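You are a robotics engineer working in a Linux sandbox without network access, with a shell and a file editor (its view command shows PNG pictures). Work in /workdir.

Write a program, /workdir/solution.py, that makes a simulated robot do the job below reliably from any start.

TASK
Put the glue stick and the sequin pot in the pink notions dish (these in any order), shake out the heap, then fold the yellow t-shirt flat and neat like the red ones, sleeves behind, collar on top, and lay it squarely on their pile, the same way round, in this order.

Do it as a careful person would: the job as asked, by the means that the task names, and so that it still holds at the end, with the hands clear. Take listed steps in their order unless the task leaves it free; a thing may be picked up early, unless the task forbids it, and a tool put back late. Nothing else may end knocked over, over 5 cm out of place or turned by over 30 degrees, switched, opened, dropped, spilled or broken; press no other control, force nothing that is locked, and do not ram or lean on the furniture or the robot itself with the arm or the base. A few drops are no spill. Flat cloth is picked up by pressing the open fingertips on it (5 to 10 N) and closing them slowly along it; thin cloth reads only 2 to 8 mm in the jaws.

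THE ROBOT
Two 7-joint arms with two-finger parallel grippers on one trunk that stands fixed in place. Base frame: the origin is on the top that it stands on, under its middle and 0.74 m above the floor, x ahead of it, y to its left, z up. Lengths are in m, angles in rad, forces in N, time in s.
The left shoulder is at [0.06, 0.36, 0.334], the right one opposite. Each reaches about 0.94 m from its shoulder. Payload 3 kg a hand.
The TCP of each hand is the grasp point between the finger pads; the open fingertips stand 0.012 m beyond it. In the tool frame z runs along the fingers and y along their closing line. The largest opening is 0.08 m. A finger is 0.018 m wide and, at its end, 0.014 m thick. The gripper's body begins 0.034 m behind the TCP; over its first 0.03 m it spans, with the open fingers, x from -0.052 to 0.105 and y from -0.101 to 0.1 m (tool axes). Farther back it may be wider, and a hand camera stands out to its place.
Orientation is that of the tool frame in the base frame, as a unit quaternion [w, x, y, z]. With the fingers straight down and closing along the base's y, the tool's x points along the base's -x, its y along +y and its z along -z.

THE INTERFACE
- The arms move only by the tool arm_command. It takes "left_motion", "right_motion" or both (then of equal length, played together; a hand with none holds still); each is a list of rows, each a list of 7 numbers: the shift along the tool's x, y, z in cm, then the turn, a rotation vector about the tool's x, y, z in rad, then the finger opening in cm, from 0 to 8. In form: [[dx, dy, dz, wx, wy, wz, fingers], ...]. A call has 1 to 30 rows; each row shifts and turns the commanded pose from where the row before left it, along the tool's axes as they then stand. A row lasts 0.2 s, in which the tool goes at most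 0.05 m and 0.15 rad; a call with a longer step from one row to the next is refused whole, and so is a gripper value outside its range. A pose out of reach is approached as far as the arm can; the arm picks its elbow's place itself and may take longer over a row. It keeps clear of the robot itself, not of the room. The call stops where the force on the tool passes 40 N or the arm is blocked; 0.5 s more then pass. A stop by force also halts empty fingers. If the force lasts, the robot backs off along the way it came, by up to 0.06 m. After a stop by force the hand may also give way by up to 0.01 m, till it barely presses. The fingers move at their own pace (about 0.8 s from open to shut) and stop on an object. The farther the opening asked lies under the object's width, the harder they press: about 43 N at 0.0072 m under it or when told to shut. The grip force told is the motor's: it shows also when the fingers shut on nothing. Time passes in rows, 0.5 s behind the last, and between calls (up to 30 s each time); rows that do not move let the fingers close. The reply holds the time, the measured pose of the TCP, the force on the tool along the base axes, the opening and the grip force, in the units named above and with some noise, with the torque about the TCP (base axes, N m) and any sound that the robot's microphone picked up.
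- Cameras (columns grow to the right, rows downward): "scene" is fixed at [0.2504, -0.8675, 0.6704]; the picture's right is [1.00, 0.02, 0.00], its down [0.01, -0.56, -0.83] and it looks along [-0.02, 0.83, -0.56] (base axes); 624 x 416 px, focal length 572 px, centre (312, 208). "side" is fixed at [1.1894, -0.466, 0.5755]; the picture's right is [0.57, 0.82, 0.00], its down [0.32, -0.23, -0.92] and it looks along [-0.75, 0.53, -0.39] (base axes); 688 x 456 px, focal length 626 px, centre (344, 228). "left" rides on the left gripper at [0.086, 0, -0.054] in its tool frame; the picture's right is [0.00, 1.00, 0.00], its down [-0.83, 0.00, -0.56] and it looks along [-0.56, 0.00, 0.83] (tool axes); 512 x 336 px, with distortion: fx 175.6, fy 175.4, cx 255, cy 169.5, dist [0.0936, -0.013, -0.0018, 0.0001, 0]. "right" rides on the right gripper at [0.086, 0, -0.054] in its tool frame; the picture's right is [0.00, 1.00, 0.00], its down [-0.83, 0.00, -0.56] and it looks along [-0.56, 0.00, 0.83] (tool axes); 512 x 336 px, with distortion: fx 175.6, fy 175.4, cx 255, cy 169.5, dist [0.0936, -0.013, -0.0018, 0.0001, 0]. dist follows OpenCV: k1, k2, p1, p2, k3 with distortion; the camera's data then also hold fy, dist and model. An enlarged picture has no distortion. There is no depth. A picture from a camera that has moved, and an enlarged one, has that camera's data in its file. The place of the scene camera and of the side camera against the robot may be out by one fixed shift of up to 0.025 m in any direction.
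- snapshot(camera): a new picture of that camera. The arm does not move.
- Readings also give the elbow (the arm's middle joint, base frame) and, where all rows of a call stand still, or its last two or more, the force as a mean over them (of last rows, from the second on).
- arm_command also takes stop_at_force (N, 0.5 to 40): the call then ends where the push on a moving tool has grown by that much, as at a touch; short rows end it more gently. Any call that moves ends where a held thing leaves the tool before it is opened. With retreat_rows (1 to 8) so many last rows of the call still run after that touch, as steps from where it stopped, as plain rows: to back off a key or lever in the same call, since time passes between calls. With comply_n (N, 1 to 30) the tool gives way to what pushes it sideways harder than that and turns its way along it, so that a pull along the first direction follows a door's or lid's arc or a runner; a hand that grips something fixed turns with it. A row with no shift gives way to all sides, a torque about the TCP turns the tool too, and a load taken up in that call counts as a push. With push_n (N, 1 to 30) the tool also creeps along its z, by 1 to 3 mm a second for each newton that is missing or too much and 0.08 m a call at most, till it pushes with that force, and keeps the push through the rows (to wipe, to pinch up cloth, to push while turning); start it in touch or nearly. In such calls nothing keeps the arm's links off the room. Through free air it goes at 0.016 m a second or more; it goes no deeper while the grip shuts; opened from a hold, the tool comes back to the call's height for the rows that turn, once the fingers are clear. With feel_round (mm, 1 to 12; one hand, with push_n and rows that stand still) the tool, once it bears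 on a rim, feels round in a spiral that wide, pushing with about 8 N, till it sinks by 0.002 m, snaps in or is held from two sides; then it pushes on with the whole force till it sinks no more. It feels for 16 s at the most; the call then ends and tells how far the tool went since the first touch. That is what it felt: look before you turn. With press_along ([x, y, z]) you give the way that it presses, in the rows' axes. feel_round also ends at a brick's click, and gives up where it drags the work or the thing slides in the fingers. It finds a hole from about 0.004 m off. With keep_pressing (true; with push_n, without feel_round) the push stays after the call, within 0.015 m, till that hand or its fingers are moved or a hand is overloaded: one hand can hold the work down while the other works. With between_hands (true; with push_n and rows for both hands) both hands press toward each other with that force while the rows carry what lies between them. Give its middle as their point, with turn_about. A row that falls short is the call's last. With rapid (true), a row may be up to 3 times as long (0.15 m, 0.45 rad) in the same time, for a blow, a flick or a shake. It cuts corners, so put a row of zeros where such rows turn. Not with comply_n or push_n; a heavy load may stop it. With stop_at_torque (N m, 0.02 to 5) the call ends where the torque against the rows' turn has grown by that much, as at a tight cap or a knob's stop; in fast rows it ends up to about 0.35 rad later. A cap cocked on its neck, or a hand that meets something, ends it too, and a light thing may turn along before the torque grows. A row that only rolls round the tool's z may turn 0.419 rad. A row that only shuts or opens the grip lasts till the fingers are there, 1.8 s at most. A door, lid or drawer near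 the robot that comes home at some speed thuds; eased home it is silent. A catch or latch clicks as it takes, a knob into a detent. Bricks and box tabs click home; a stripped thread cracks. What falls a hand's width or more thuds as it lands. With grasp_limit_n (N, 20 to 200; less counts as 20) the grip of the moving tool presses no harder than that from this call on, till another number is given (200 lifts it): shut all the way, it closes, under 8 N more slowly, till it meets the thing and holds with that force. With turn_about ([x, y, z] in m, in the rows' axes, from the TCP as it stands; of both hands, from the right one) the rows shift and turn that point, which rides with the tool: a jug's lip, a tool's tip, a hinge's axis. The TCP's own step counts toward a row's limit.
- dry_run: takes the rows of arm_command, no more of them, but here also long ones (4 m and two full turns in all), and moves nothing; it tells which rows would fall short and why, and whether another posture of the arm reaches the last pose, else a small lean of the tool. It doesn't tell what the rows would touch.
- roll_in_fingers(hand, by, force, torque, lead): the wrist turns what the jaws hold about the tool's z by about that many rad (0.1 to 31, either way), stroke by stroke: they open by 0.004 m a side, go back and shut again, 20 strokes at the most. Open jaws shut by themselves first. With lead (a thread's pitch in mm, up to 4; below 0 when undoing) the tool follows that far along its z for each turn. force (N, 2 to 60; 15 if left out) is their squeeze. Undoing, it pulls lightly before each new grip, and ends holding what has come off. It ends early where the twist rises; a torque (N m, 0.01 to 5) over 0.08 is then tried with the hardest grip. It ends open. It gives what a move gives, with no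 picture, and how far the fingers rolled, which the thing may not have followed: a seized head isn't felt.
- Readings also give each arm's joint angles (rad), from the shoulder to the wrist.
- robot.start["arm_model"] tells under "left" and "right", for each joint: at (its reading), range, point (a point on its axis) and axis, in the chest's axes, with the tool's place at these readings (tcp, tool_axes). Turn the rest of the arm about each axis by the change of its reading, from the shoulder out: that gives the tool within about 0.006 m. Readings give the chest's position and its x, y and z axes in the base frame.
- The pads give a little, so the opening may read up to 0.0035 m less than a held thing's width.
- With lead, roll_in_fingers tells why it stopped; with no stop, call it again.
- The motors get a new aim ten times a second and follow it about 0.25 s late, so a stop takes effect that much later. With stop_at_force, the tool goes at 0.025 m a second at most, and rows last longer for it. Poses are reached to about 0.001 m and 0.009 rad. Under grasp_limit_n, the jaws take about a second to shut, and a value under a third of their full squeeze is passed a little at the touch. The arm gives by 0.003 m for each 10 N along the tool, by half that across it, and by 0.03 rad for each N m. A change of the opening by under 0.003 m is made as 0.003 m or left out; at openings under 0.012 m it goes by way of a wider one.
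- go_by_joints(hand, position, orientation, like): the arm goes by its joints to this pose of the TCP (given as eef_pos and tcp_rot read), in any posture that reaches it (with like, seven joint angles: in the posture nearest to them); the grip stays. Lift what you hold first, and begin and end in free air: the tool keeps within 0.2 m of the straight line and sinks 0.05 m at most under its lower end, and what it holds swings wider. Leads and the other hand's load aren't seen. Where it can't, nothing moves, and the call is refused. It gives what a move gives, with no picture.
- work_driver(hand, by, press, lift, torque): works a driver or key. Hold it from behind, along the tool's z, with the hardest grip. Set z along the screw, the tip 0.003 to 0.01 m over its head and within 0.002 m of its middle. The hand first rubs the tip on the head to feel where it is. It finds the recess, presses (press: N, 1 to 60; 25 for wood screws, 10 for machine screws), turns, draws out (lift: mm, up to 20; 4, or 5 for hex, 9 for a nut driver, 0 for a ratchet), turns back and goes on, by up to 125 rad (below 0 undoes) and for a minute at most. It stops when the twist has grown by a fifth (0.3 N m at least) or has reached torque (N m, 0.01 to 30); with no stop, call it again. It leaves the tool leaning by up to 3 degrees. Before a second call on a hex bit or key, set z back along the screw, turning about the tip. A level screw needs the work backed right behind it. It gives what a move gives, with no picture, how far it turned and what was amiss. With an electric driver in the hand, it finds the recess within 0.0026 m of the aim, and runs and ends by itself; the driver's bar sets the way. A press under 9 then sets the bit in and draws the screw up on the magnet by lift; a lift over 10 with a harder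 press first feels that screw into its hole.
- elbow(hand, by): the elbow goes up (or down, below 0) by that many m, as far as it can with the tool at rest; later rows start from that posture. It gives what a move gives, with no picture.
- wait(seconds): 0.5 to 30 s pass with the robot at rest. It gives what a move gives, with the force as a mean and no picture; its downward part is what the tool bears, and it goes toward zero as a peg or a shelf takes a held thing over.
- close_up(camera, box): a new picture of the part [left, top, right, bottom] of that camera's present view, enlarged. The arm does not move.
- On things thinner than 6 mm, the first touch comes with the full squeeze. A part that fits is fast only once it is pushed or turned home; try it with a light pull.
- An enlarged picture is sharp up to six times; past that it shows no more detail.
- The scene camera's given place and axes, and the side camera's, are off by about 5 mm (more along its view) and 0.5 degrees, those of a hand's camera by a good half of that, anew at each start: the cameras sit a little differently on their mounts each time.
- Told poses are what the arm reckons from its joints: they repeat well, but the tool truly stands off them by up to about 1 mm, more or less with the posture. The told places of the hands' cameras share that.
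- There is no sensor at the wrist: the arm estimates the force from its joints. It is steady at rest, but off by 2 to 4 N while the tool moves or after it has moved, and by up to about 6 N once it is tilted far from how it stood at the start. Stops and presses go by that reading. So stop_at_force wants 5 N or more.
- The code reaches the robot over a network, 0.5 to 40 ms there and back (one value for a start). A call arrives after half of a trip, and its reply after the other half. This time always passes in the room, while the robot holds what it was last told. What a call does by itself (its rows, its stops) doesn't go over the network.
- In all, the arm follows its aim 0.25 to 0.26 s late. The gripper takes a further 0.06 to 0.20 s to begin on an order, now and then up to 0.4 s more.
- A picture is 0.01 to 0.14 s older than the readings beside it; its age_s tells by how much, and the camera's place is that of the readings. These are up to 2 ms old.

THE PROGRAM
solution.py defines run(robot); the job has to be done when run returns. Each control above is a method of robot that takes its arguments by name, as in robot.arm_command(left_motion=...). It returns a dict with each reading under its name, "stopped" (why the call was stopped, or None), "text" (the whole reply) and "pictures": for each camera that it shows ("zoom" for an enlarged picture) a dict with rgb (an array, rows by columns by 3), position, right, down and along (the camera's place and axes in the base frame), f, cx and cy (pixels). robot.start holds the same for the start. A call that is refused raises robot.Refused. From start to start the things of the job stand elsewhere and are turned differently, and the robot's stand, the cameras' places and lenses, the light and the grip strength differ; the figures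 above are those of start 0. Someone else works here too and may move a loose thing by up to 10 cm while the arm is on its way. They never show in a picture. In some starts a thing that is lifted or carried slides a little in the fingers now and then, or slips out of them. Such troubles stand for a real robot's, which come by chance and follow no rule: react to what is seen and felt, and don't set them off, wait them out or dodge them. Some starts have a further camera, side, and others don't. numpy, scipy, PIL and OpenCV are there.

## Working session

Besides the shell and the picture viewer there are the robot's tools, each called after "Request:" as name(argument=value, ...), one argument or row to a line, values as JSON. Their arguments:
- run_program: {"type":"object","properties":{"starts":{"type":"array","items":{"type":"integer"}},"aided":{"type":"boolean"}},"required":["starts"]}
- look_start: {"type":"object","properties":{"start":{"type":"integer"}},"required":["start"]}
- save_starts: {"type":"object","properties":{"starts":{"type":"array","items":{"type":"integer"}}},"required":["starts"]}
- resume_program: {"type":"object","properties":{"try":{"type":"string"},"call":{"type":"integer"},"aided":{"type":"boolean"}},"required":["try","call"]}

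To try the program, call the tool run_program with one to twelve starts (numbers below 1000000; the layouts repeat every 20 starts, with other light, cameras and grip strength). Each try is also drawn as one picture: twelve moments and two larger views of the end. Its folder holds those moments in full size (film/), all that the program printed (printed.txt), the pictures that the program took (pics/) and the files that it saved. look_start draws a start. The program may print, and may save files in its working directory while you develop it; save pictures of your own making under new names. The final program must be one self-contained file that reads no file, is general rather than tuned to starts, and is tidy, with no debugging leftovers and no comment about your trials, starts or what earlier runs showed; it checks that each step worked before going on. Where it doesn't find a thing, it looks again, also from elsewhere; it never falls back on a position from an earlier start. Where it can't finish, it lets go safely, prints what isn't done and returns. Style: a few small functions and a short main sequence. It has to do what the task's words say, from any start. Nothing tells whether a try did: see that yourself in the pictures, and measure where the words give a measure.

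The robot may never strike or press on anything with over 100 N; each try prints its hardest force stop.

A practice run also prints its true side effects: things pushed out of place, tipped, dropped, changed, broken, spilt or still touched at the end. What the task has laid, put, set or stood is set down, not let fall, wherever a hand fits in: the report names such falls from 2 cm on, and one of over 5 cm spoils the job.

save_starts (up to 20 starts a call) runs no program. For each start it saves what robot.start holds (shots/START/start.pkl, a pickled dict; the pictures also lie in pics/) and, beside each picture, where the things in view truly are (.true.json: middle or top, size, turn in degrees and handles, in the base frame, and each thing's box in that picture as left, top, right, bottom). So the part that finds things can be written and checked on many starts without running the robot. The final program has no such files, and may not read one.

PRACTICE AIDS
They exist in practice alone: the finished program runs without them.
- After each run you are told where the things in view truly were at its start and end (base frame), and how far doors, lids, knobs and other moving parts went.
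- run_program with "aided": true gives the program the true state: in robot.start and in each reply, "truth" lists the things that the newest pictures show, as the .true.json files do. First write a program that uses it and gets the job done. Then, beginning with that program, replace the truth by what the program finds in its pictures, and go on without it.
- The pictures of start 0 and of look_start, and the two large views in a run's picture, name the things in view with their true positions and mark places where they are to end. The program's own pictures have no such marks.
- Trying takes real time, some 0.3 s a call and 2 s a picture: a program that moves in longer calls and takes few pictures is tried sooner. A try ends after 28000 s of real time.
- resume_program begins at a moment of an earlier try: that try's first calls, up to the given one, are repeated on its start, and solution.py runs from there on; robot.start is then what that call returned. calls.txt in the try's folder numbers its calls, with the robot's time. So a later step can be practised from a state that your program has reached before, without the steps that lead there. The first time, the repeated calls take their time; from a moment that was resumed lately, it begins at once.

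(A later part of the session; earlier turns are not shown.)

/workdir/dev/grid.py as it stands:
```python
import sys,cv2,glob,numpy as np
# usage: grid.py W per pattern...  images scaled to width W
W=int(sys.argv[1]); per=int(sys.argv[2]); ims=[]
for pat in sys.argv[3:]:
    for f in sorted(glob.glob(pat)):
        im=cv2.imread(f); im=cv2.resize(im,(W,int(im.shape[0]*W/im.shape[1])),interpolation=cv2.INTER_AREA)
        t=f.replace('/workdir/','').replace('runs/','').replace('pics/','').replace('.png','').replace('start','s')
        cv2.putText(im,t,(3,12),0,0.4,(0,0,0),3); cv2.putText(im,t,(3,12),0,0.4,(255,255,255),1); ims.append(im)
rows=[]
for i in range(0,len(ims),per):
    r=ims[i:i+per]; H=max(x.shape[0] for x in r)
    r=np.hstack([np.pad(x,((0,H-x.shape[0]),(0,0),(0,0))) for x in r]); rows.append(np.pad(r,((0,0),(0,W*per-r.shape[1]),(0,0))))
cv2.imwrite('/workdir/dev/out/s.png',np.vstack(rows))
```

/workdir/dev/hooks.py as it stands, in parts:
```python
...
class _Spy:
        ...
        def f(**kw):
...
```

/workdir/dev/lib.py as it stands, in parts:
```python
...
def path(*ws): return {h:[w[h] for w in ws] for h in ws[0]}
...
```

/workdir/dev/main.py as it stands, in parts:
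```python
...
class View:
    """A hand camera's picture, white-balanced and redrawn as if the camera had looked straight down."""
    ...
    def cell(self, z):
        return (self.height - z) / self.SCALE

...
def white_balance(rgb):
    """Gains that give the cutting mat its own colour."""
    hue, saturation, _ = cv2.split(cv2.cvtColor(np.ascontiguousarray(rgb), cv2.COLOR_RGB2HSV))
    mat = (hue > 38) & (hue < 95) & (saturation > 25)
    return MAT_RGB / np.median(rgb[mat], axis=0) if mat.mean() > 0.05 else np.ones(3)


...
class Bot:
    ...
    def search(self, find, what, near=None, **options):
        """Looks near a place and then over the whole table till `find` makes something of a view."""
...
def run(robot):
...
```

Request:
run_program(
  starts=[63,66,78,106,81,89,87,109,117,121,62,104],
  aided=true,
)

```text
start 63: the program ran to its end; ended at 397 s after 202 calls; force stops 0; side effects: none; picture: runs/023_start63/film.png
truly, at the start (base frame, m): glue stick middle [0.649, 0.111, 0.036], turned 110.0 degrees; pink notions dish top [0.539, -0.247, 0.004], turned 100.0 degrees; sequin pot middle [0.594, 0.536, 0.015], turned 71.0 degrees; yellow t-shirt middle [0.603, 0.329, 0.032], its own corners (two of the hem, then the upper outer ends) [[0.524, 0.325, 0.001], [0.596, 0.334, 0.001], [0.652, 0.231, 0.001], [0.548, 0.406, 0.001]], the middle of its top edge [0.687, 0.307, 0.005], 21% lying open; notions dish middle [0.539, -0.247, 0.014], turned 100.0 degrees; folded red t-shirt middle [0.504, -0.045, 0.031], turned 87.0 degrees; folded red t-shirt middle [0.506, -0.033, 0.01], turned 84.0 degrees
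truly, at the end (base frame, m): glue stick middle [0.564, -0.231, 0.04], turned 54.0 degrees; pink notions dish top [0.539, -0.247, 0.004], turned 100.0 degrees; sequin pot middle [0.508, -0.245, 0.019], turned -27.0 degrees; yellow t-shirt middle [0.508, -0.043, 0.054], its own corners (two of the hem, then the upper outer ends) [[0.432, -0.07, 0.051], [0.422, -0.011, 0.052], [0.537, 0.046, 0.025], [0.464, -0.018, 0.054]], the middle of its top edge [0.388, -0.024, 0.043], 30% lying open; folded red t-shirt middle [0.504, -0.045, 0.031], turned 87.0 degrees; folded red t-shirt middle [0.506, -0.033, 0.01], turned 84.0 degrees; notions dish middle [0.539, -0.247, 0.014], turned 100.0 degrees
truly, parts that move: quilting frame front left post lock turns from 0 (shut) to 80 (open) degrees: -0 at the start, -0 to -0 on the way, -0 at the end

start 66: the program ran to its end; ended at 423 s after 220 calls; force stops 0; side effects: none; picture: runs/023_start66/film.png
truly, at the start (base frame, m): glue stick middle [0.486, 0.183, 0.036], turned 73.0 degrees; pink notions dish top [0.381, -0.191, 0.004], turned 86.0 degrees; sequin pot middle [0.444, 0.574, 0.015], turned 102.0 degrees; yellow t-shirt middle [0.447, 0.361, 0.032], its own corners (two of the hem, then the upper outer ends) [[0.526, 0.366, 0.001], [0.454, 0.356, 0.001], [0.397, 0.459, 0.001], [0.502, 0.284, 0.001]], the middle of its top edge [0.363, 0.383, 0.005], 21% lying open; folded red t-shirt middle [0.392, 0.014, 0.031], turned 90.0 degrees; folded red t-shirt middle [0.393, 0.023, 0.01], turned 88.0 degrees; notions dish middle [0.381, -0.191, 0.014], turned 86.0 degrees
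truly, at the end (base frame, m): glue stick middle [0.412, -0.186, 0.04], turned 1.0 degrees; pink notions dish top [0.381, -0.191, 0.004], turned 86.0 degrees; sequin pot middle [0.358, -0.181, 0.019], turned -21.0 degrees; yellow t-shirt middle [0.399, 0.028, 0.061], its own corners (two of the hem, then the upper outer ends) [[0.326, 0.027, 0.05], [0.335, 0.061, 0.05], [0.342, 0.02, 0.056], [0.366, 0.06, 0.058]], the middle of its top edge [0.367, 0.011, 0.088], 22% lying open; folded red t-shirt middle [0.392, 0.014, 0.031], turned 90.0 degrees; folded red t-shirt middle [0.393, 0.023, 0.01], turned 88.0 degrees; notions dish middle [0.381, -0.191, 0.014], turned 86.0 degrees
truly, parts that move: brown carton back bottom flap turns from 90 (shut) to 0 (open) degrees: 0 at the start, 0 to 0 on the way, 0 at the end; brown carton right bottom flap turns from 90 (shut) to 0 (open) degrees: -0 at the start, -0 to -0 on the way, -0 at the end; brown carton front bottom flap turns from 90 (shut) to 0 (open) degrees: 0 at the start, 0 to 0 on the way, 0 at the end; brown carton left bottom flap turns from 90 (shut) to 0 (open) degrees: 0 at the start, 0 to 0 on the way, 0 at the end; quilting frame front left post lock turns from 0 (shut) to 80 (open) degrees: -0 at the start, -0 to -0 on the way, -0 at the end

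start 78: the program ran to its end; ended at 321 s after 178 calls; force stops 1, the hardest at 40 N; side effects: none; picture: runs/023_start78/film.png
truly, at the start (base frame, m): glue stick middle [0.463, 0.184, 0.036], turned 95.0 degrees; pink notions dish top [0.38, -0.194, 0.004], turned 89.0 degrees; sequin pot middle [0.436, 0.607, 0.015], turned 99.0 degrees; yellow t-shirt middle [0.447, 0.361, 0.032], its own corners (two of the hem, then the upper outer ends) [[0.526, 0.366, 0.001], [0.454, 0.356, 0.001], [0.397, 0.459, 0.001], [0.502, 0.284, 0.001]], the middle of its top edge [0.363, 0.383, 0.005], 21% lying open; folded red t-shirt middle [0.379, 0.004, 0.031], turned 79.0 degrees; folded red t-shirt middle [0.382, 0.016, 0.01], turned 77.0 degrees; notions dish middle [0.38, -0.194, 0.014], turned 89.0 degrees; label feeder middle [0.429, 0.07, -0.117], turned 90.0 degrees
truly, at the end (base frame, m): glue stick middle [0.408, -0.186, 0.04], turned 29.0 degrees; pink notions dish top [0.38, -0.194, 0.004], turned 89.0 degrees; sequin pot middle [0.349, -0.186, 0.019], turned -25.0 degrees; yellow t-shirt middle [0.374, 0.004, 0.055], its own corners (two of the hem, then the upper outer ends) [[0.287, -0.026, 0.046], [0.322, 0.094, 0.045], [0.338, 0.002, 0.054], [0.346, 0.051, 0.056]], the middle of its top edge [0.26, 0.031, 0.033], 30% lying open; folded red t-shirt middle [0.377, 0.002, 0.031], turned 78.0 degrees; folded red t-shirt middle [0.381, 0.014, 0.01], turned 76.0 degrees; notions dish middle [0.38, -0.194, 0.014], turned 89.0 degrees
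truly, parts that move: quilting frame front left post lock turns from 0 (shut) to 80 (open) degrees: -0 at the start, -0 to -0 on the way, -0 at the end

start 106: the program ran to its end; ended at 70 s after 44 calls; force stops 0; side effects: none; picture: runs/023_start106/film.png
truly, at the start (base frame, m): glue stick middle [0.486, 0.183, 0.036], turned 73.0 degrees; pink notions dish top [0.381, -0.191, 0.004], turned 86.0 degrees; sequin pot middle [0.444, 0.574, 0.015], turned 102.0 degrees; yellow t-shirt middle [0.447, 0.361, 0.032], its own corners (two of the hem, then the upper outer ends) [[0.526, 0.365, 0.001], [0.454, 0.356, 0.001], [0.398, 0.459, 0.001], [0.502, 0.284, 0.001]], the middle of its top edge [0.363, 0.383, 0.005], 21% lying open; folded red t-shirt middle [0.392, 0.014, 0.031], turned 90.0 degrees; folded red t-shirt middle [0.393, 0.023, 0.01], turned 88.0 degrees; notions dish middle [0.381, -0.191, 0.014], turned 86.0 degrees; label feeder middle [0.429, 0.07, -0.117], turned 90.0 degrees
truly, at the end (base frame, m): glue stick middle [0.486, 0.183, 0.036], turned 73.0 degrees; pink notions dish top [0.381, -0.191, 0.004], turned 86.0 degrees; sequin pot middle [0.358, -0.185, 0.019], turned -19.0 degrees; yellow t-shirt middle [0.447, 0.361, 0.032], its own corners (two of the hem, then the upper outer ends) [[0.526, 0.365, 0.001], [0.454, 0.356, 0.001], [0.398, 0.459, 0.001], [0.502, 0.284, 0.001]], the middle of its top edge [0.363, 0.383, 0.005], 21% lying open

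start 81: the program ran to its end; ended at 453 s after 238 calls; force stops 0; side effects: none; picture: runs/023_start81/film.png
truly, at the start (base frame, m): glue stick middle [0.534, 0.017, 0.036], turned 39.0 degrees; pink notions dish top [0.22, -0.214, 0.004], turned 43.0 degrees; sequin pot middle [0.829, 0.309, 0.015], turned 78.0 degrees; yellow t-shirt middle [0.642, 0.151, 0.032], its own corners (two of the hem, then the upper outer ends) [[0.701, 0.099, 0.001], [0.644, 0.143, 0.001], [0.676, 0.255, 0.001], [0.626, 0.058, 0.001]], the middle of its top edge [0.598, 0.226, 0.005], 21% lying open; folded red t-shirt middle [0.334, -0.059, 0.031], turned 40.0 degrees; folded red t-shirt middle [0.345, -0.051, 0.01], turned 37.0 degrees
truly, at the end (base frame, m): glue stick middle [0.247, -0.228, 0.04], turned -62.0 degrees; pink notions dish top [0.22, -0.214, 0.004], turned 43.0 degrees; sequin pot middle [0.211, -0.185, 0.019], turned -55.0 degrees; yellow t-shirt middle [0.341, -0.072, 0.057], its own corners (two of the hem, then the upper outer ends) [[0.277, -0.035, 0.052], [0.312, -0.005, 0.059], [0.345, -0.018, 0.053], [0.312, -0.021, 0.05]], the middle of its top edge [0.339, -0.038, 0.082], 24% lying open; folded red t-shirt middle [0.334, -0.059, 0.031], turned 40.0 degrees; folded red t-shirt middle [0.345, -0.051, 0.01], turned 37.0 degrees; notions dish middle [0.22, -0.214, 0.014], turned 43.0 degrees
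truly, parts that move: brown carton back bottom flap turns from 90 (shut) to 0 (open) degrees: 0 at the start, 0 to 0 on the way, 0 at the end; brown carton right bottom flap turns from 90 (shut) to 0 (open) degrees: -0 at the start, -0 to -0 on the way, -0 at the end; brown carton front bottom flap turns from 90 (shut) to 0 (open) degrees: 0 at the start, 0 to 0 on the way, 0 at the end; brown carton left bottom flap turns from 90 (shut) to 0 (open) degrees: 0 at the start, 0 to 0 on the way, 0 at the end; quilting frame front left post lock turns from 0 (shut) to 80 (open) degrees: -0 at the start, -0 to -0 on the way, -0 at the end; quilting frame back left post lock turns from 0 (shut) to 80 (open) degrees: -0 at the start, -0 to -0 on the way, -0 at the end

start 89: the program ran to its end; ended at 332 s after 180 calls; force stops 0; side effects: none; picture: runs/023_start89/film.png
truly, at the start (base frame, m): glue stick middle [0.545, -0.005, 0.036], turned 57.0 degrees; pink notions dish top [0.214, -0.211, 0.004], turned 57.0 degrees; sequin pot middle [0.818, 0.323, 0.015], turned 41.0 degrees; yellow t-shirt middle [0.642, 0.151, 0.032], its own corners (two of the hem, then the upper outer ends) [[0.701, 0.099, 0.001], [0.644, 0.143, 0.001], [0.676, 0.255, 0.001], [0.626, 0.058, 0.001]], the middle of its top edge [0.598, 0.226, 0.005], 21% lying open; folded red t-shirt middle [0.326, -0.032, 0.031], turned 40.0 degrees; folded red t-shirt middle [0.336, -0.025, 0.01], turned 37.0 degrees; notions dish middle [0.214, -0.211, 0.014], turned 57.0 degrees; label feeder middle [0.424, -0.042, -0.117], turned 45.0 degrees
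truly, at the end (base frame, m): glue stick middle [0.243, -0.222, 0.04], turned -29.0 degrees; pink notions dish top [0.214, -0.211, 0.004], turned 57.0 degrees; sequin pot middle [0.199, -0.188, 0.019], turned -78.0 degrees; yellow t-shirt middle [0.342, -0.039, 0.056], its own corners (two of the hem, then the upper outer ends) [[0.276, 0.026, 0.054], [0.33, 0.044, 0.056], [0.298, -0.034, 0.058], [0.332, -0.005, 0.051]], the middle of its top edge [0.321, -0.03, 0.073], 25% lying open; folded red t-shirt middle [0.326, -0.032, 0.031], turned 40.0 degrees; folded red t-shirt middle [0.336, -0.025, 0.01], turned 37.0 degrees; notions dish middle [0.214, -0.211, 0.014], turned 57.0 degrees
truly, parts that move: brown carton back bottom flap turns from 90 (shut) to 0 (open) degrees: 0 at the start, 0 to 0 on the way, 0 at the end; brown carton right bottom flap turns from 90 (shut) to 0 (open) degrees: -0 at the start, -0 to -0 on the way, -0 at the end; brown carton front bottom flap turns from 90 (shut) to 0 (open) degrees: 0 at the start, 0 to 0 on the way, 0 at the end; brown carton left bottom flap turns from 90 (shut) to 0 (open) degrees: 0 at the start, 0 to 0 on the way, 0 at the end; quilting frame front left post lock turns from 0 (shut) to 80 (open) degrees: -0 at the start, -0 to -0 on the way, -0 at the end; quilting frame back left post lock turns from 0 (shut) to 80 (open) degrees: -0 at the start, -0 to -0 on the way, -0 at the end

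start 87: the program ran to its end; ended at 331 s after 177 calls; force stops 0; side effects: none; picture: runs/023_start87/film.png
truly, at the start (base frame, m): glue stick middle [0.525, 0.003, 0.036], turned 35.0 degrees; pink notions dish top [0.22, -0.215, 0.004], turned 47.0 degrees; sequin pot middle [0.801, 0.304, 0.015], turned 34.0 degrees; yellow t-shirt middle [0.642, 0.151, 0.032], its own corners (two of the hem, then the upper outer ends) [[0.701, 0.099, 0.001], [0.644, 0.143, 0.001], [0.676, 0.256, 0.001], [0.626, 0.058, 0.001]], the middle of its top edge [0.598, 0.226, 0.005], 21% lying open; quilting frame back left post lock middle [0.659, 1.046, 0.125], turned to -0.0 degrees (shut 0.0, open 80.0); quilting frame front left post lock middle [0.848, 0.871, 0.125], turned to -0.0 degrees (shut 0.0, open 80.0); folded red t-shirt middle [0.346, -0.065, 0.031], turned 57.0 degrees; folded red t-shirt middle [0.346, -0.062, 0.01], turned 55.0 degrees
truly, at the end (base frame, m): glue stick middle [0.246, -0.223, 0.04], turned -61.0 degrees; pink notions dish top [0.219, -0.215, 0.004], turned 47.0 degrees; sequin pot middle [0.204, -0.186, 0.019], turned -95.0 degrees; yellow t-shirt middle [0.358, -0.063, 0.056], its own corners (two of the hem, then the upper outer ends) [[0.292, -0.023, 0.053], [0.325, 0.002, 0.05], [0.324, -0.014, 0.048], [0.321, -0.09, 0.05]], the middle of its top edge [0.339, -0.041, 0.073], 27% lying open; folded red t-shirt middle [0.346, -0.065, 0.031], turned 57.0 degrees; folded red t-shirt middle [0.346, -0.062, 0.01], turned 55.0 degrees; notions dish middle [0.219, -0.215, 0.014], turned 47.0 degrees
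truly, parts that move: quilting frame back left post lock turns from 0 (shut) to 80 (open) degrees: -0 at the start, -0 to -0 on the way, -0 at the end; quilting frame front left post lock turns from 0 (shut) to 80 (open) degrees: -0 at the start, -0 to -0 on the way, -0 at the end

start 109: the program ran to its end; ended at 322 s after 170 calls; force stops 0; side effects: none; picture: runs/023_start109/film.png
truly, at the start (base frame, m): glue stick middle [0.545, -0.005, 0.036], turned 57.0 degrees; pink notions dish top [0.214, -0.211, 0.004], turned 57.0 degrees; sequin pot middle [0.818, 0.323, 0.015], turned 41.0 degrees; yellow t-shirt middle [0.642, 0.151, 0.032], its own corners (two of the hem, then the upper outer ends) [[0.701, 0.099, 0.001], [0.644, 0.143, 0.001], [0.676, 0.255, 0.001], [0.626, 0.058, 0.001]], the middle of its top edge [0.598, 0.226, 0.005], 21% lying open; quilting frame back left post lock middle [0.66, 1.046, 0.125], turned to -0.0 degrees (shut 0.0, open 80.0); quilting frame front left post lock middle [0.848, 0.871, 0.125], turned to -0.0 degrees (shut 0.0, open 80.0)
truly, at the end (base frame, m): glue stick middle [0.239, -0.216, 0.04], turned -29.0 degrees; pink notions dish top [0.214, -0.21, 0.004], turned 57.0 degrees; sequin pot middle [0.195, -0.181, 0.019], turned -79.0 degrees; yellow t-shirt middle [0.325, -0.036, 0.058], its own corners (two of the hem, then the upper outer ends) [[0.272, 0.004, 0.054], [0.305, 0.035, 0.055], [0.293, -0.003, 0.061], [0.269, 0.015, 0.061]], the middle of its top edge [0.325, -0.005, 0.081], 25% lying open; folded red t-shirt middle [0.326, -0.032, 0.031], turned 40.0 degrees; folded red t-shirt middle [0.336, -0.025, 0.01], turned 37.0 degrees; notions dish middle [0.214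, -0.21, 0.014], turned 57.0 degrees
truly, parts that move: quilting frame back left post lock turns from 0 (shut) to 80 (open) degrees: -0 at the start, -0 to -0 on the way, -0 at the end; quilting frame front left post lock turns from 0 (shut) to 80 (open) degrees: -0 at the start, -0 to -0 on the way, -0 at the end; brown carton back wall turns from 90 (shut) to 0 (open) degrees: 178 at the start, 178 to 178 on the way, 178 at the end; brown carton back bottom flap turns from 90 (shut) to 0 (open) degrees: 0 at the start, 0 to 0 on the way, 0 at the end; brown carton right bottom flap turns from 90 (shut) to 0 (open) degrees: -0 at the start, -0 to -0 on the way, -0 at the end; brown carton left wall turns from 90 (shut) to 0 (open) degrees: 2 at the start, 2 to 2 on the way, 2 at the end; brown carton front bottom flap turns from 90 (shut) to 0 (open) degrees: 0 at the start, 0 to 0 on the way, 0 at the end; brown carton left bottom flap turns from 90 (shut) to 0 (open) degrees: 0 at the start, 0 to 0 on the way, 0 at the end

start 117: the program ran to its end; ended at 310 s after 175 calls; force stops 0; side effects: none; picture: runs/023_start117/film.png
truly, at the start (base frame, m): glue stick middle [0.445, 0.002, 0.036], turned 30.0 degrees; pink notions dish top [0.138, -0.207, 0.004], turned 41.0 degrees; sequin pot middle [0.728, 0.305, 0.015], turned 63.0 degrees; yellow t-shirt middle [0.571, 0.151, 0.032], its own corners (two of the hem, then the upper outer ends) [[0.63, 0.099, 0.001], [0.573, 0.143, 0.001], [0.606, 0.256, 0.001], [0.556, 0.058, 0.001]], the middle of its top edge [0.528, 0.226, 0.005], 21% lying open; quilting frame back left post lock middle [0.589, 1.046, 0.125], turned to -0.0 degrees (shut 0.0, open 80.0); quilting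 frame left rail knob middle [0.79, 0.929, 0.215], turned to 0.0 degrees (shut 0.0, open 180.0); quilting frame front left post lock middle [0.777, 0.871, 0.125], turned to -0.0 degrees (shut 0.0, open 80.0); nylon washer middle [0.513, 0.661, -0.123], turned 45.0 degrees
truly, at the end (base frame, m): glue stick middle [0.164, -0.219, 0.04], turned -67.0 degrees; pink notions dish top [0.138, -0.207, 0.004], turned 41.0 degrees; sequin pot middle [0.128, -0.175, 0.019], turned -71.0 degrees; yellow t-shirt middle [0.306, -0.095, 0.057], its own corners (two of the hem, then the upper outer ends) [[0.192, -0.009, 0.063], [0.246, 0.012, 0.048], [0.282, -0.051, 0.057], [0.281, -0.083, 0.053]], the middle of its top edge [0.336, -0.122, 0.061], 28% lying open; folded red t-shirt middle [0.26, -0.052, 0.031], turned 46.0 degrees; folded red t-shirt middle [0.267, -0.046, 0.01], turned 43.0 degrees; notions dish middle [0.138, -0.207, 0.014], turned 41.0 degrees
truly, parts that move: quilting frame back left post lock turns from 0 (shut) to 80 (open) degrees: -0 at the start, -0 to -0 on the way, -0 at the end; quilting frame left rail knob turns from 0 (shut) to 180 (open) degrees: 0 at the start, 0 to 0 on the way, 0 at the end; quilting frame front left post lock turns from 0 (shut) to 80 (open) degrees: -0 at the start, -0 to -0 on the way, -0 at the end

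start 121: the program ran to its end; ended at 328 s after 186 calls; force stops 0; side effects: none; picture: runs/023_start121/film.png
truly, at the start (base frame, m): glue stick middle [0.534, 0.017, 0.036], turned 39.0 degrees; pink notions dish top [0.22, -0.214, 0.004], turned 43.0 degrees; sequin pot middle [0.829, 0.31, 0.015], turned 78.0 degrees; yellow t-shirt middle [0.642, 0.151, 0.032], its own corners (two of the hem, then the upper outer ends) [[0.701, 0.099, 0.001], [0.644, 0.143, 0.001], [0.676, 0.256, 0.001], [0.626, 0.058, 0.001]], the middle of its top edge [0.598, 0.226, 0.005], 21% lying open; folded red t-shirt middle [0.334, -0.059, 0.031], turned 40.0 degrees; folded red t-shirt middle [0.345, -0.051, 0.01], turned 37.0 degrees
truly, at the end (base frame, m): glue stick middle [0.238, -0.225, 0.04], turned -62.0 degrees; pink notions dish top [0.219, -0.212, 0.004], turned 44.0 degrees; sequin pot middle [0.2, -0.184, 0.019], turned -67.0 degrees; yellow t-shirt middle [0.334, -0.059, 0.055], its own corners (two of the hem, then the upper outer ends) [[0.254, -0.025, 0.05], [0.309, 0.011, 0.055], [0.368, 0.027, 0.054], [0.261, -0.067, 0.05]], the middle of its top edge [0.287, 0.019, 0.043], 28% lying open; folded red t-shirt middle [0.334, -0.059, 0.031], turned 40.0 degrees; folded red t-shirt middle [0.345, -0.051, 0.01], turned 37.0 degrees; notions dish middle [0.219, -0.212, 0.014], turned 44.0 degrees
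truly, parts that move: brown carton back bottom flap turns from 90 (shut) to 0 (open) degrees: 0 at the start, 0 to 0 on the way, 0 at the end; brown carton right bottom flap turns from 90 (shut) to 0 (open) degrees: -0 at the start, -0 to -0 on the way, -0 at the end; brown carton front bottom flap turns from 90 (shut) to 0 (open) degrees: 0 at the start, 0 to 0 on the way, 0 at the end; brown carton left bottom flap turns from 90 (shut) to 0 (open) degrees: 0 at the start, 0 to 0 on the way, 0 at the end; quilting frame front left post lock turns from 0 (shut) to 80 (open) degrees: -0 at the start, -0 to -0 on the way, -0 at the end

start 62: the program ran to its end; ended at 459 s after 228 calls; force stops 0; side effects: none; picture: runs/023_start62/film.png
truly, at the start (base frame, m): glue stick middle [0.525, 0.009, 0.036], turned 42.0 degrees; pink notions dish top [0.216, -0.185, 0.004], turned 39.0 degrees; sequin pot middle [0.822, 0.306, 0.015], turned 50.0 degrees; yellow t-shirt middle [0.659, 0.16, 0.032], its own corners (two of the hem, then the upper outer ends) [[0.6, 0.212, 0.001], [0.658, 0.168, 0.001], [0.625, 0.055, 0.001], [0.675, 0.253, 0.001]], the middle of its top edge [0.703, 0.085, 0.005], 21% lying open; quilting frame back left post lock middle [0.66, 1.046, 0.125], turned to -0.0 degrees (shut 0.0, open 80.0); quilting frame left rail knob middle [0.861, 0.929, 0.215], turned to 0.0 degrees (shut 0.0, open 180.0); quilting frame front left post lock middle [0.848, 0.871, 0.125], turned to -0.0 degrees (shut 0.0, open 80.0)
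truly, at the end (base frame, m): glue stick middle [0.241, -0.201, 0.04], turned -61.0 degrees; pink notions dish top [0.216, -0.185, 0.004], turned 39.0 degrees; sequin pot middle [0.205, -0.158, 0.019], turned -86.0 degrees; yellow t-shirt middle [0.351, -0.039, 0.054], its own corners (two of the hem, then the upper outer ends) [[0.296, 0.002, 0.049], [0.355, 0.044, 0.048], [0.321, 0.023, 0.051], [0.335, -0.017, 0.055]], the middle of its top edge [0.253, 0.037, 0.04], 30% lying open; folded red t-shirt middle [0.343, -0.041, 0.031], turned 41.0 degrees; folded red t-shirt middle [0.352, -0.034, 0.01], turned 38.0 degrees; notions dish middle [0.216, -0.185, 0.014], turned 39.0 degrees
truly, parts that move: quilting frame back left post lock turns from 0 (shut) to 80 (open) degrees: -0 at the start, -0 to -0 on the way, -0 at the end; quilting frame left rail knob turns from 0 (shut) to 180 (open) degrees: 0 at the start, 0 to 0 on the way, 0 at the end; quilting frame front left post lock turns from 0 (shut) to 80 (open) degrees: -0 at the start, -0 to -0 on the way, -0 at the end

start 104: the program ran to its end; ended at 66 s after 46 calls; force stops 0; side effects: tee sequins is still touched; picture: runs/023_start104/film.png
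truly, at the start (base frame, m): glue stick middle [0.514, 0.021, 0.036], turned 56.0 degrees; pink notions dish top [0.178, -0.179, 0.004], turned 47.0 degrees; sequin pot middle [0.786, 0.359, 0.015], turned 42.0 degrees; yellow t-shirt middle [0.624, 0.195, 0.032], its own corners (two of the hem, then the upper outer ends) [[0.565, 0.248, 0.001], [0.622, 0.204, 0.001], [0.589, 0.091, 0.001], [0.639, 0.288, 0.001]], the middle of its top edge [0.667, 0.121, 0.005], 21% lying open; folded red t-shirt middle [0.294, 0.001, 0.031], turned 51.0 degrees
truly, at the end (base frame, m): glue stick middle [0.514, 0.021, 0.036], turned 56.0 degrees; pink notions dish top [0.178, -0.179, 0.004], turned 47.0 degrees; sequin pot middle [0.355, 0.307, 0.5], turned 16.0 degrees; yellow t-shirt middle [0.624, 0.195, 0.032], its own corners (two of the hem, then the upper outer ends) [[0.565, 0.248, 0.001], [0.622, 0.204, 0.001], [0.589, 0.091, 0.001], [0.639, 0.288, 0.001]], the middle of its top edge [0.667, 0.121, 0.005], 21% lying open
```

```bash
cd /workdir; python3 dev/grid.py 300 5 'runs/023_*/end1_a.png'; for s in 106 104; do echo == $s; tail -22 runs/023_start$s/log.txt | cut -c1-190; done; grep -n '  ! \|Not done' runs/023_start{63,66,78,117}/log.txt | grep -v 'changed by as much' | cut -c10-220
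```

```text
== 106
   #17 n11 t29 l [0.564, 0.397, 0.5] g80.0 F[0, -1, -2] q[-0.1, 0.0, 0.1, 1.5, 0.0, 1.9, 0.0]
   #19 n9 t31 l [0.504, 0.608, 0.24] g80.0 F[0, 1, 0] q[-0.4, 0.2, -0.2, 2.1, 0.0, 1.2, -0.0]
   #21 n16 t35 l [0.378, -0.024, 0.498] g80.0 F[0, 0, -1] q[0.3, 0.0, 0.6, 1.6, -0.0, 1.9, 0.0]
   #22 n0 t37 l [0.377, -0.023, 0.5] g80.0 F[-1, -1, 0] q[0.3, 0.0, 0.6, 1.6, -0.0, 1.9, 0.0]
   #24 n11 t40 l [0.566, 0.396, 0.5] g80.0 F[-1, 1, -1] q[-0.1, 0.1, 0.1, 1.5, -0.0, 1.9, 0.0]
< locate ([0.446, 0.572] None)
   #26 n11 t44 l [0.444, 0.574, 0.093] g75.0 F[1, 2, 0] q[-0.4, 0.2, -0.1, 2.6, 0.1, 0.4, -0.0]
   #28 n2 t47 l [0.446, 0.572, 0.019] g75.0 F[1, 0, -1] q[-0.4, 0.4, -0.1, 2.5, 0.2, 0.2, -0.1]
   #29 n1 t49 l [0.446, 0.572, 0.019] g40.7 F[0, 0, -1] q[-0.4, 0.4, -0.0, 2.5, 0.2, 0.2, -0.1]
   #30 n2 t50 l [0.445, 0.572, 0.093] g40.7 F[1, 1, -2] q[-0.3, 0.2, -0.1, 2.6, 0.1, 0.4, -0.1]
< take 0.018
   #31 n21 t55 l [0.361, -0.185, 0.152] g40.7 F[0, 1, -2] q[0.6, 0.5, 0.5, 1.9, -0.4, 0.8, -0.3]
   #33 n3 t56 l [0.358, -0.184, 0.063] g40.7 F[1, -1, -1] q[0.6, 0.7, 0.5, 1.9, -0.5, 0.6, -0.2]
   #34 n1 t58 l [0.358, -0.185, 0.023] g40.7 F[0, 0, -2] q[0.7, 0.8, 0.4, 1.9, -0.5, 0.6, -0.2]
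   #35 n1 t59 l [0.359, -0.184, 0.022] g50.8 F[1, 0, -1] q[0.7, 0.8, 0.4, 1.9, -0.5, 0.6, -0.2]
   #36 n3 t60 l [0.359, -0.185, 0.113] g50.8 F[1, 1, -2] q[0.6, 0.6, 0.5, 1.9, -0.4, 0.7, -0.3]
   #37 n6 t62 l [0.39, -0.242, 0.24] g79.8 F[0, 1, -2] q[0.8, 0.8, 0.4, 1.2, -0.3, 1.6, 0.1]
   #39 n9 t64 l [0.38, -0.024, 0.5] g79.8 F[1, 0, -2] q[0.5, 0.0, 0.4, 1.6, -0.0, 1.9, 0.0]
   #41 n11 t68 l [0.564, 0.397, 0.501] g79.8 F[1, 0, 0] q[0.0, 0.0, -0.1, 1.5, 0.0, 1.9, 0.0]
   #43 n6 t70 l [0.351, 0.287, 0.501] g79.8 F[2, 2, -2] q[0.2, -0.6, 0.1, 2.2, 0.0, 1.9, -0.0]
Not done: sequin pot in the dish; glue stick in the dish; t-shirt shaken out, folded and on the pile (the sequin pot is not to be seen)
END [{'name': 'yellow t-shirt', 'centre': [0.447, 0.361, 0.032], 'corners': [[0.349, 0.405, 0.002], [0.518, 0.261, 0.004], [0.548, 0.309, 0.003], [0.399, 0.478, 0.008]], 'top_z': 0.111, 'own
== 104
   #22 n1 t32 l [0.787, 0.355, 0.018] g74.6 F[0, 0, 1] q[-0.0, 1.0, 0.0, 1.4, -0.0, 0.8, 0.0]
   #23 n3 t34 l [0.787, 0.355, 0.107] g74.6 F[-1, 0, 0] q[-0.0, 0.8, 0.0, 1.4, -0.0, 0.9, 0.0]
< take None
   #24 n5 t35 l [0.764, 0.356, 0.242] g79.6 F[0, 0, 0] q[-0.0, 0.8, 0.0, 1.0, -0.0, 1.6, 0.0]
   #26 n3 t36 l [0.76, 0.435, 0.239] g79.6 F[1, 0, 1] q[-0.1, 0.8, -0.0, 1.0, 0.0, 1.6, -0.0]
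< locate ([0.796, 0.437] None)
   #28 n5 t38 l [0.796, 0.437, 0.094] g74.6 F[0, 0, 0] q[-0.1, 0.9, -0.0, 1.3, 0.0, 0.9, -0.0]
   #30 n2 t41 l [0.796, 0.437, 0.017] g74.6 F[0, 0, 0] q[-0.1, 1.0, -0.0, 1.3, 0.0, 0.8, -0.0]
   #31 n1 t43 l [0.797, 0.437, 0.017] g39.2 F[0, 0, -1] q[-0.1, 1.0, -0.0, 1.3, 0.0, 0.8, -0.0]
   #32 n2 t44 l [0.796, 0.436, 0.092] g39.2 F[0, 0, 0] q[-0.1, 0.9, -0.0, 1.3, 0.0, 0.9, 0.0]
< take 0.018
   #33 n24 t50 l [0.158, -0.15, 0.153] g39.2 F[0, 0, 1] q[0.7, 0.3, 0.6, 2.3, -0.3, 0.6, -0.8]
   #35 n3 t51 l [0.161, -0.152, 0.063] g39.2 F[0, 0, 2] q[0.8, 0.5, 0.5, 2.3, -0.5, 0.5, -0.6]
   #36 n1 t53 l [0.16, -0.152, 0.023] g39.2 F[1, -1, 2] q[0.9, 0.6, 0.4, 2.3, -0.6, 0.4, -0.5]
   #37 n1 t54 l [0.16, -0.152, 0.023] g49.2 F[1, -1, 1] q[0.9, 0.6, 0.4, 2.3, -0.6, 0.4, -0.6]
   #38 n3 t55 l [0.16, -0.152, 0.112] g49.2 F[0, 0, 0] q[0.8, 0.4, 0.6, 2.3, -0.4, 0.6, -0.7]
   #39 n8 t57 l [0.146, -0.08, 0.241] g80.0 F[0, -1, 0] q[0.7, -0.0, 0.7, 2.3, 0.0, 1.2, 0.0]
   #41 n9 t60 l [0.379, -0.024, 0.5] g80.0 F[0, 0, 0] q[0.5, 0.0, 0.4, 1.6, -0.0, 1.9, 0.0]
   #43 n11 t63 l [0.564, 0.397, 0.502] g80.0 F[0, 0, 1] q[-0.0, 0.0, -0.1, 1.5, -0.0, 1.9, 0.0]
   #45 n6 t66 l [0.352, 0.287, 0.5] g80.0 F[1, 0, 1] q[0.1, -0.6, 0.1, 2.2, 0.0, 1.9, -0.1]
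Not done: sequin pot in the dish; glue stick in the dish; t-shirt shaken out, folded and on the pile (the sequin pot is not to be seen)
END [{'name': 'yellow t-shirt', 'centre': [0.624, 0.195, 0.032], 'corners': [[0.589, 0.303, 0.003], [0.574, 0.079, 0.008], [0.662, 0.095, 0.002], [0.644, 0.315, 0.004]], 'top_z': 0.111, 'own
start63/log.txt:241:Not done: t-shirt shaken out, folded and on the pile (the t-shirt does not lie neatly folded on the pile)
start66/log.txt:260:Not done: t-shirt shaken out, folded and on the pile (the t-shirt does not lie neatly folded on the pile)
start78/log.txt:142:  ! #125 stopped in row 1 (left hand): the force on the tool passed its limit at 40 N (the readings are from after the stop); the commanded pose is now the measured one
start78/log.txt:210:Not done: t-shirt shaken out, folded and on the pile (the t-shirt does not lie neatly folded on the pile)
start117/log.txt:198:  ! #165 right hand out of reach, approached as far as the arm can: row 17 (row 17: joint 2, 4 at its end (1 is at the shoulder); short by 0.013 m and 0.017 rad)
start117/log.txt:207:Not done: t-shirt shaken out, folded and on the pile (the t-shirt does not lie neatly folded on the pile)
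```

View /workdir/dev/out/s.png

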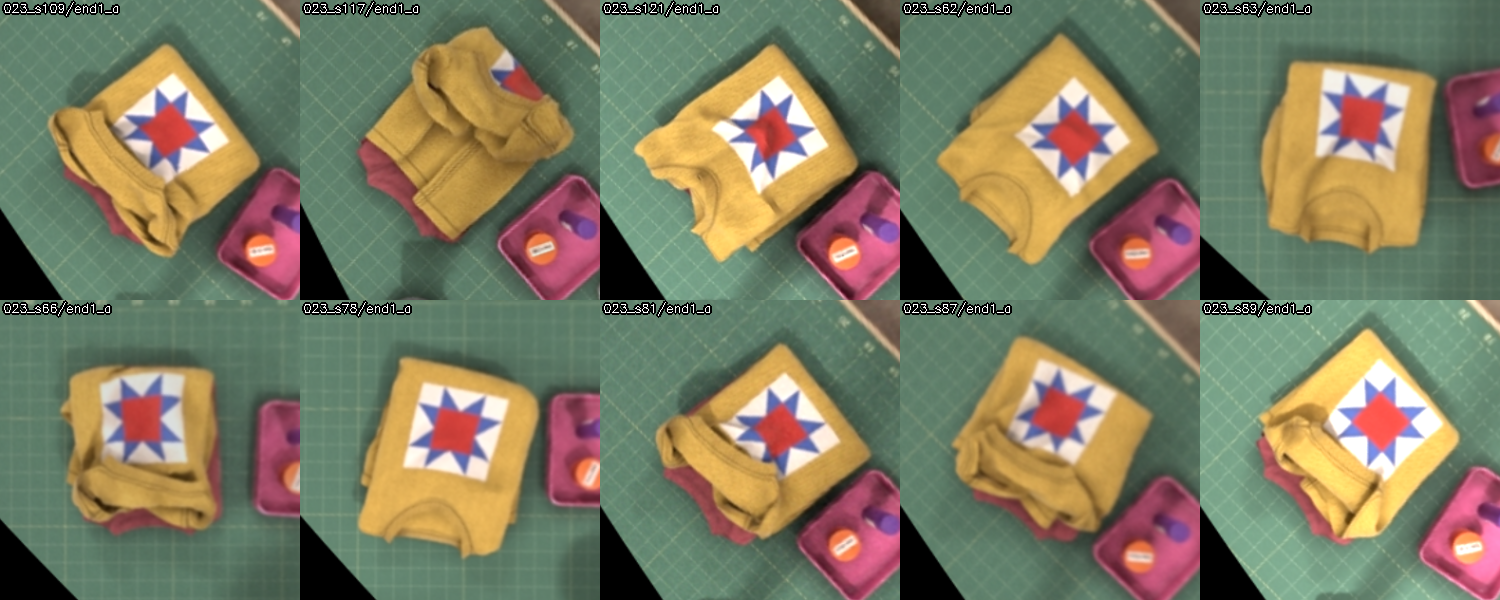

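```bash
cd /workdir && ls runs/023_start104/pics | grep png | tr '\n' ' '; ls runs/023_start106/pics | grep png | tr '\n' ' '; python3 - <<'E'
import glob,subprocess
a=sorted(glob.glob('/workdir/runs/023_start104/pics/*left.png'))[-7:-1]; b=sorted(glob.glob('/workdir/runs/023_start106/pics/*left.png'))
subprocess.run(['python3','/workdir/dev/grid.py','512','3']+a+[b[-5],b[-4],b[-3]])
E
grep -v '^   #' runs/023_start106/log.txt | cut -c1-200; sed -n 12,24p runs/023_start104/log.txt | cut -c1-200
```

```text
000_left.png 000_right.png 000_scene.png 000_side.png 003_left.png 006_left.png 008_left.png 012_left.png 014_left.png 018_left.png 020_left.png 022_left.png 030_left.png 032_left.png 034_left.png 041_left.png 048_left.png 050_left.png 053_left.png 055_left.png 000_left.png 000_right.png 000_scene.png 000_side.png 005_left.png 008_left.png 010_left.png 014_left.png 016_left.png 020_left.png 022_left.png 025_left.png 029_left.png 031_left.png 034_left.png 041_left.png 048_left.png 050_left.png 053_left.png 055_left.png < find_mat [[0.621, -0.495], [0.616, 0.811], [0.155, 0.814], [-0.197, -0.088], [-0.197, -0.494]]
> put_in_dish at #8 ( sequin pot [[0.621, -0.495], [0.616, 0.811], [0.155, 0.814], [-0.197, -0.088], [-0.197, -0.494]])
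< find_from_above F(0.384,-0.194,-3)
< locate ([0.446, 0.572] None)
< take 0.018
Not done: sequin pot in the dish; glue stick in the dish; t-shirt shaken out, folded and on the pile (the sequin pot is not to be seen)
END [{'name': 'yellow t-shirt', 'centre': [0.447, 0.361, 0.032], 'corners': [[0.349, 0.405, 0.002], [0.518, 0.261, 0.004], [0.548, 0.309, 0.003], [0.399, 0.478, 0.008]], 'top_z': 0.111, 'own_corners':
   #14 n0 t21 l [0.378, -0.023, 0.5] g80.0 F[0, 0, 1] q[0.4, 0.0, 0.5, 1.6, -0.0, 1.8, 0.0]
   #16 n14 t24 l [0.77, 0.36, 0.242] g80.0 F[0, 0, 2] q[-0.0, 0.9, 0.0, 0.9, -0.0, 1.6, 0.0]
< locate ([0.787, 0.355] None)
   #18 n5 t26 l [0.787, 0.356, 0.093] g75.0 F[0, 0, 1] q[-0.0, 0.8, 0.0, 1.4, -0.0, 0.9, 0.0]
   #20 n2 t30 l [0.787, 0.355, 0.018] g75.0 F[0, 0, 1] q[-0.0, 1.0, 0.0, 1.4, -0.0, 0.8, 0.0]
   #21 n1 t31 l [0.787, 0.355, 0.018] g0.0 F[0, 0, 1] q[-0.0, 1.0, 0.0, 1.4, -0.0, 0.8, 0.0]
   #22 n1 t32 l [0.787, 0.355, 0.018] g74.6 F[0, 0, 1] q[-0.0, 1.0, 0.0, 1.4, -0.0, 0.8, 0.0]
   #23 n3 t34 l [0.787, 0.355, 0.107] g74.6 F[-1, 0, 0] q[-0.0, 0.8, 0.0, 1.4, -0.0, 0.9, 0.0]
< take None
   #24 n5 t35 l [0.764, 0.356, 0.242] g79.6 F[0, 0, 0] q[-0.0, 0.8, 0.0, 1.0, -0.0, 1.6, 0.0]
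   #26 n3 t36 l [0.76, 0.435, 0.239] g79.6 F[1, 0, 1] q[-0.1, 0.8, -0.0, 1.0, 0.0, 1.6, -0.0]
< locate ([0.796, 0.437] None)
   #28 n5 t38 l [0.796, 0.437, 0.094] g74.6 F[0, 0, 0] q[-0.1, 0.9, -0.0, 1.3, 0.0, 0.9, -0.0]
```

View /workdir/dev/out/s.png

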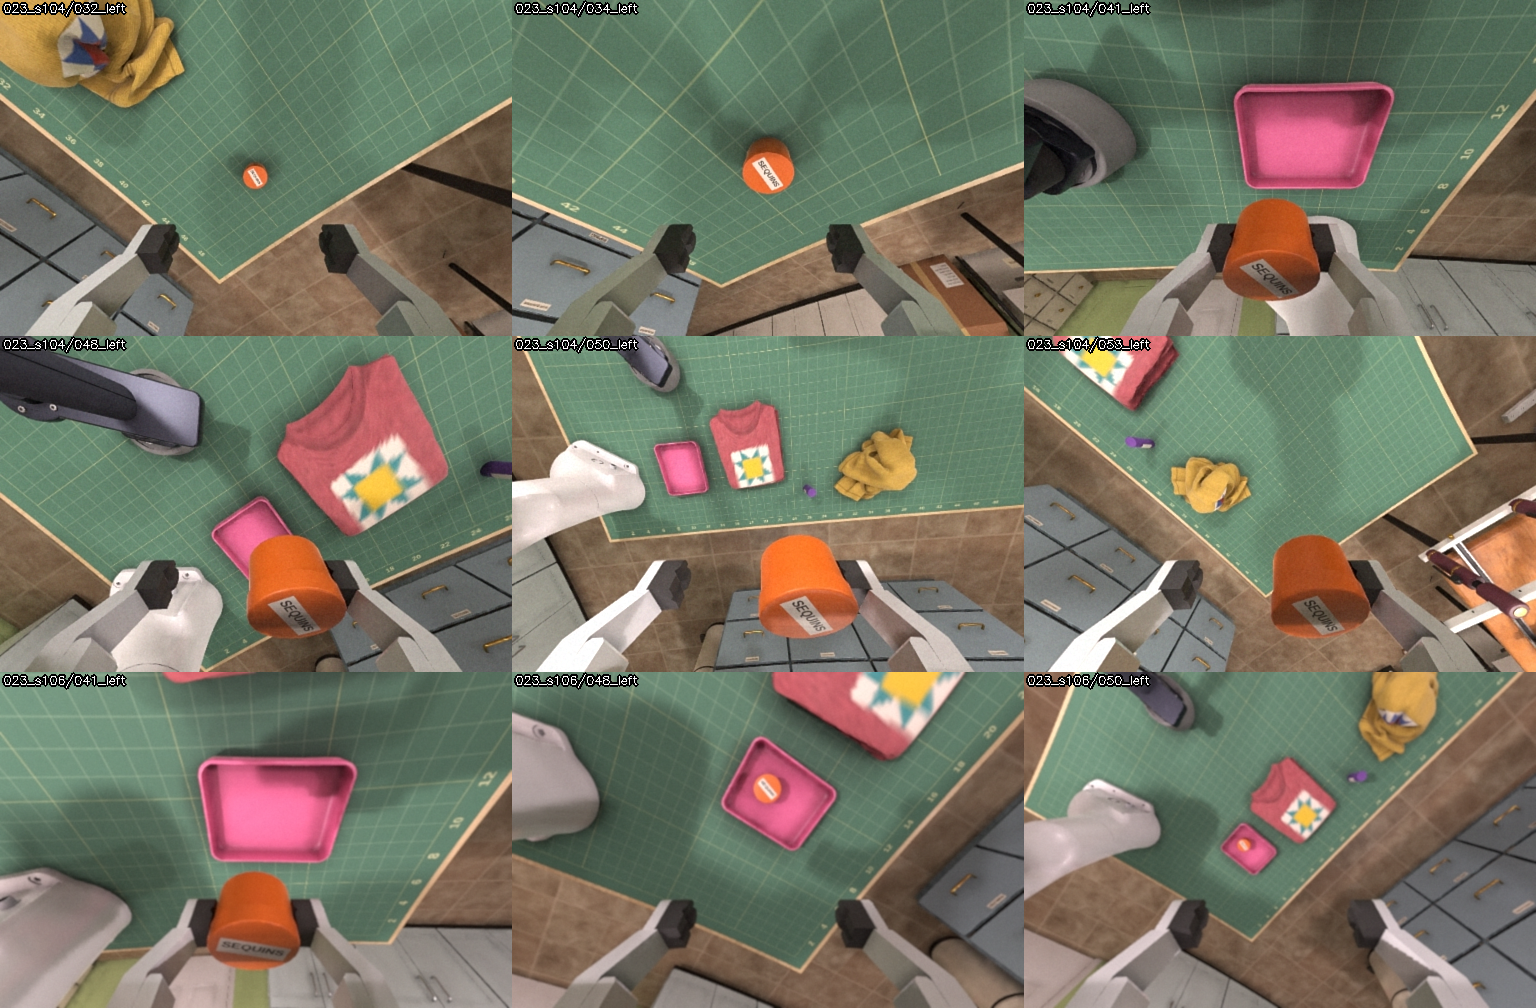

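```bash
cd /workdir && python3 - <<'E'
import glob,re,collections
c=[]
for d in sorted(glob.glob('runs/02[0-3]_*')):
    try: L=open(d+'/log.txt').read().split('\n')
    except: continue
    for i,l in enumerate(L):
        if l.startswith('< take 0.018'):
            m=re.search(r', ([\d.]+)\] g([\d.]+)',L[i-2]); c.append((float(m[2]),float(m[1]),d[5:].replace('start','')))
print(sorted(c))
E
cat > dev/t6.py <<'E'
import sys; sys.path.insert(0,'/workdir/dev')
from main import *
import json
from PIL import Image
def load(f):
    j=json.load(open(f[:-4]+'.json')); p={k:(np.array(v) if isinstance(v,list) else v) for k,v in j.items()}; p['rgb']=np.array(Image.open(f).convert('RGB')); return p
if __name__=='__main__':
    d='runs/023_start106/pics/'; print(open(d+'048_left.json').read()[:400])
    g=white_balance(load(d+'005_left.png')['rgb']); v=View(load(d+'048_left.png'),g); print(g)
    r,c=np.round((np.array([0.358,-0.185])-v.foot)/v.cell(0.03)+360).astype(int)
    np.set_printoptions(linewidth=220)
    h=(v.hsv[r-26:r+27:3,c-26:c+27:3,0]+180)%360-180; print(np.round(h).astype(int)); print(np.round(v.hsv[r-26:r+27:6,c-26:c+27:3,1]*100).astype(int))
E
python3 dev/t6.py
```

```text
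[(39.1, 0.017, '022_21'), (39.1, 0.017, '022_45'), (39.2, 0.017, '023_104'), (40.0, 0.018, '020_4'), (40.2, 0.017, '023_121'), (40.3, 0.017, '022_61'), (40.3, 0.018, '023_78'), (40.6, 0.018, '022_27'), (40.6, 0.018, '022_49'), (40.6, 0.018, '022_49'), (40.6, 0.019, '022_69'), (40.7, 0.018, '021_5'), (40.7, 0.018, '022_29'), (40.7, 0.018, '023_109'), (40.7, 0.019, '023_106'), (40.8, 0.017, '020_2'), (40.8, 0.017, '023_89'), (40.8, 0.018, '021_0'), (40.8, 0.018, '021_1'), (40.8, 0.018, '021_11'), (40.8, 0.018, '021_2'), (40.8, 0.018, '022_41'), (40.8, 0.018, '022_67'), (40.8, 0.018, '023_117'), (40.8, 0.018, '023_81'), (40.8, 0.019, '021_4'), (40.8, 0.019, '023_62'), (40.9, 0.018, '021_9'), (40.9, 0.018, '022_27'), (40.9, 0.018, '022_47'), (40.9, 0.018, '022_60'), (40.9, 0.018, '023_66'), (41.0, 0.018, '020_0'), (41.0, 0.018, '021_7'), (41.0, 0.018, '022_37'), (41.0, 0.018, '023_87'), (41.1, 0.017, '023_63'), (41.1, 0.018, '023_121'), (41.1, 0.019, '020_10')]
{"position": [0.3572, -0.1842, 0.3166], "right": [0.873, 0.4879, 0.0025], "down": [0.4655, -0.8345, 0.295], "along": [0.1461, -0.2564, -0.9555], "f": 175.6, "cx": 255.0, "cy": 169.5, "fy": 175.4, "dist": [0.0936, -0.013, -0.0018, 0.0001, 0], "model": "radial", "age_s": 0.117}
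[0.97029703 1.015625   1.00925926]
[[-18 -18 -18 -18 -18 -18 -18 -18 -17 -18 -18 -18 -18 -18 -18 -18 -19 -18]
 [-19 -19 -18 -18 -19 -18 -18 -17 -17 -17 -17 -18 -18 -19 -18 -18 -19 -18]
 [-19 -18 -18 -19 -18 -16 -13  -8  -6  -6  -9 -14 -17 -19 -19 -19 -18 -19]
 [-19 -18 -18 -18 -13  -4   6  11  12  12  10   4  -7 -16 -18 -19 -19 -18]
 [-19 -19 -18 -12   1  12  17  18  20  22  18  16  11  -2 -15 -18 -18 -18]
 [-19 -19 -14  -1  14  18  20  19  22  34  23  22  18  12  -5 -17 -18 -18]
 [-19 -18  -9  10  18  19  19  19  26  31  23  21  20  18   8 -12 -17 -18]
 [-20 -17  -2  15  19  19  19  20  32  29  22  19  19  19  14  -5 -17 -18]
 [-19 -16   2  17  20  19  19  22  26  24  22  19  19  20  17   0 -16 -18]
 [-19 -15   3  17  19  19  19  27  26  24  20  19  20  20  17   1 -16 -19]
 [-20 -16   1  16  19  19  20  32  27  23  19  19  19  19  16  -1 -16 -19]
 [-20 -18  -5  13  19  19  23  31  25  21  19  19  19  19  14  -4 -17 -19]
 [-20 -19 -11   7  16  19  27  27  23  20  19  19  19  17   8 -10 -17 -18]
 [-20 -19 -17  -6   9  16  22  21  21  19  19  19  18  12  -4 -15 -18 -19]
 [-20 -20 -19 -16  -6   8  14  16  17  17  17  16  10  -2 -13 -16 -18 -19]
 [-20 -20 -20 -19 -16  -9   1   7   8   9   8   2  -7 -14 -16 -17 -18 -18]
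 [-20 -20 -20 -20 -20 -18 -14 -11  -9 -10 -11 -14 -16 -17 -17 -18 -19 -19]
 [-20 -21 -20 -20 -21 -19 -18 -18 -17 -17 -17 -18 -17 -17 -18 -19 -19 -19]]
[[55 55 56 56 56 55 56 56 55 55 55 55 54 54 54 54 54 53]
 [55 55 55 56 56 56 55 54 53 53 54 55 54 54 54 54 54 54]
 [55 55 56 56 52 56 59 57 42 27 36 47 54 52 54 54 54 53]
 [54 55 54 57 62 64 63 48 17  9 12 25 56 65 56 55 54 54]
 [54 55 53 65 68 67 58 26 11 11 19 49 67 68 65 53 54 54]
 [55 55 54 66 70 64 36 11 11 16 39 65 70 70 66 53 55 54]
 [54 54 54 58 66 50 17 11 15 29 60 70 71 68 61 59 56 55]
 [54 54 55 54 54 55 52 44 40 56 68 67 62 57 58 57 56 55]
 [54 54 54 54 54 55 57 57 57 57 57 57 57 58 59 57 55 55]]
```

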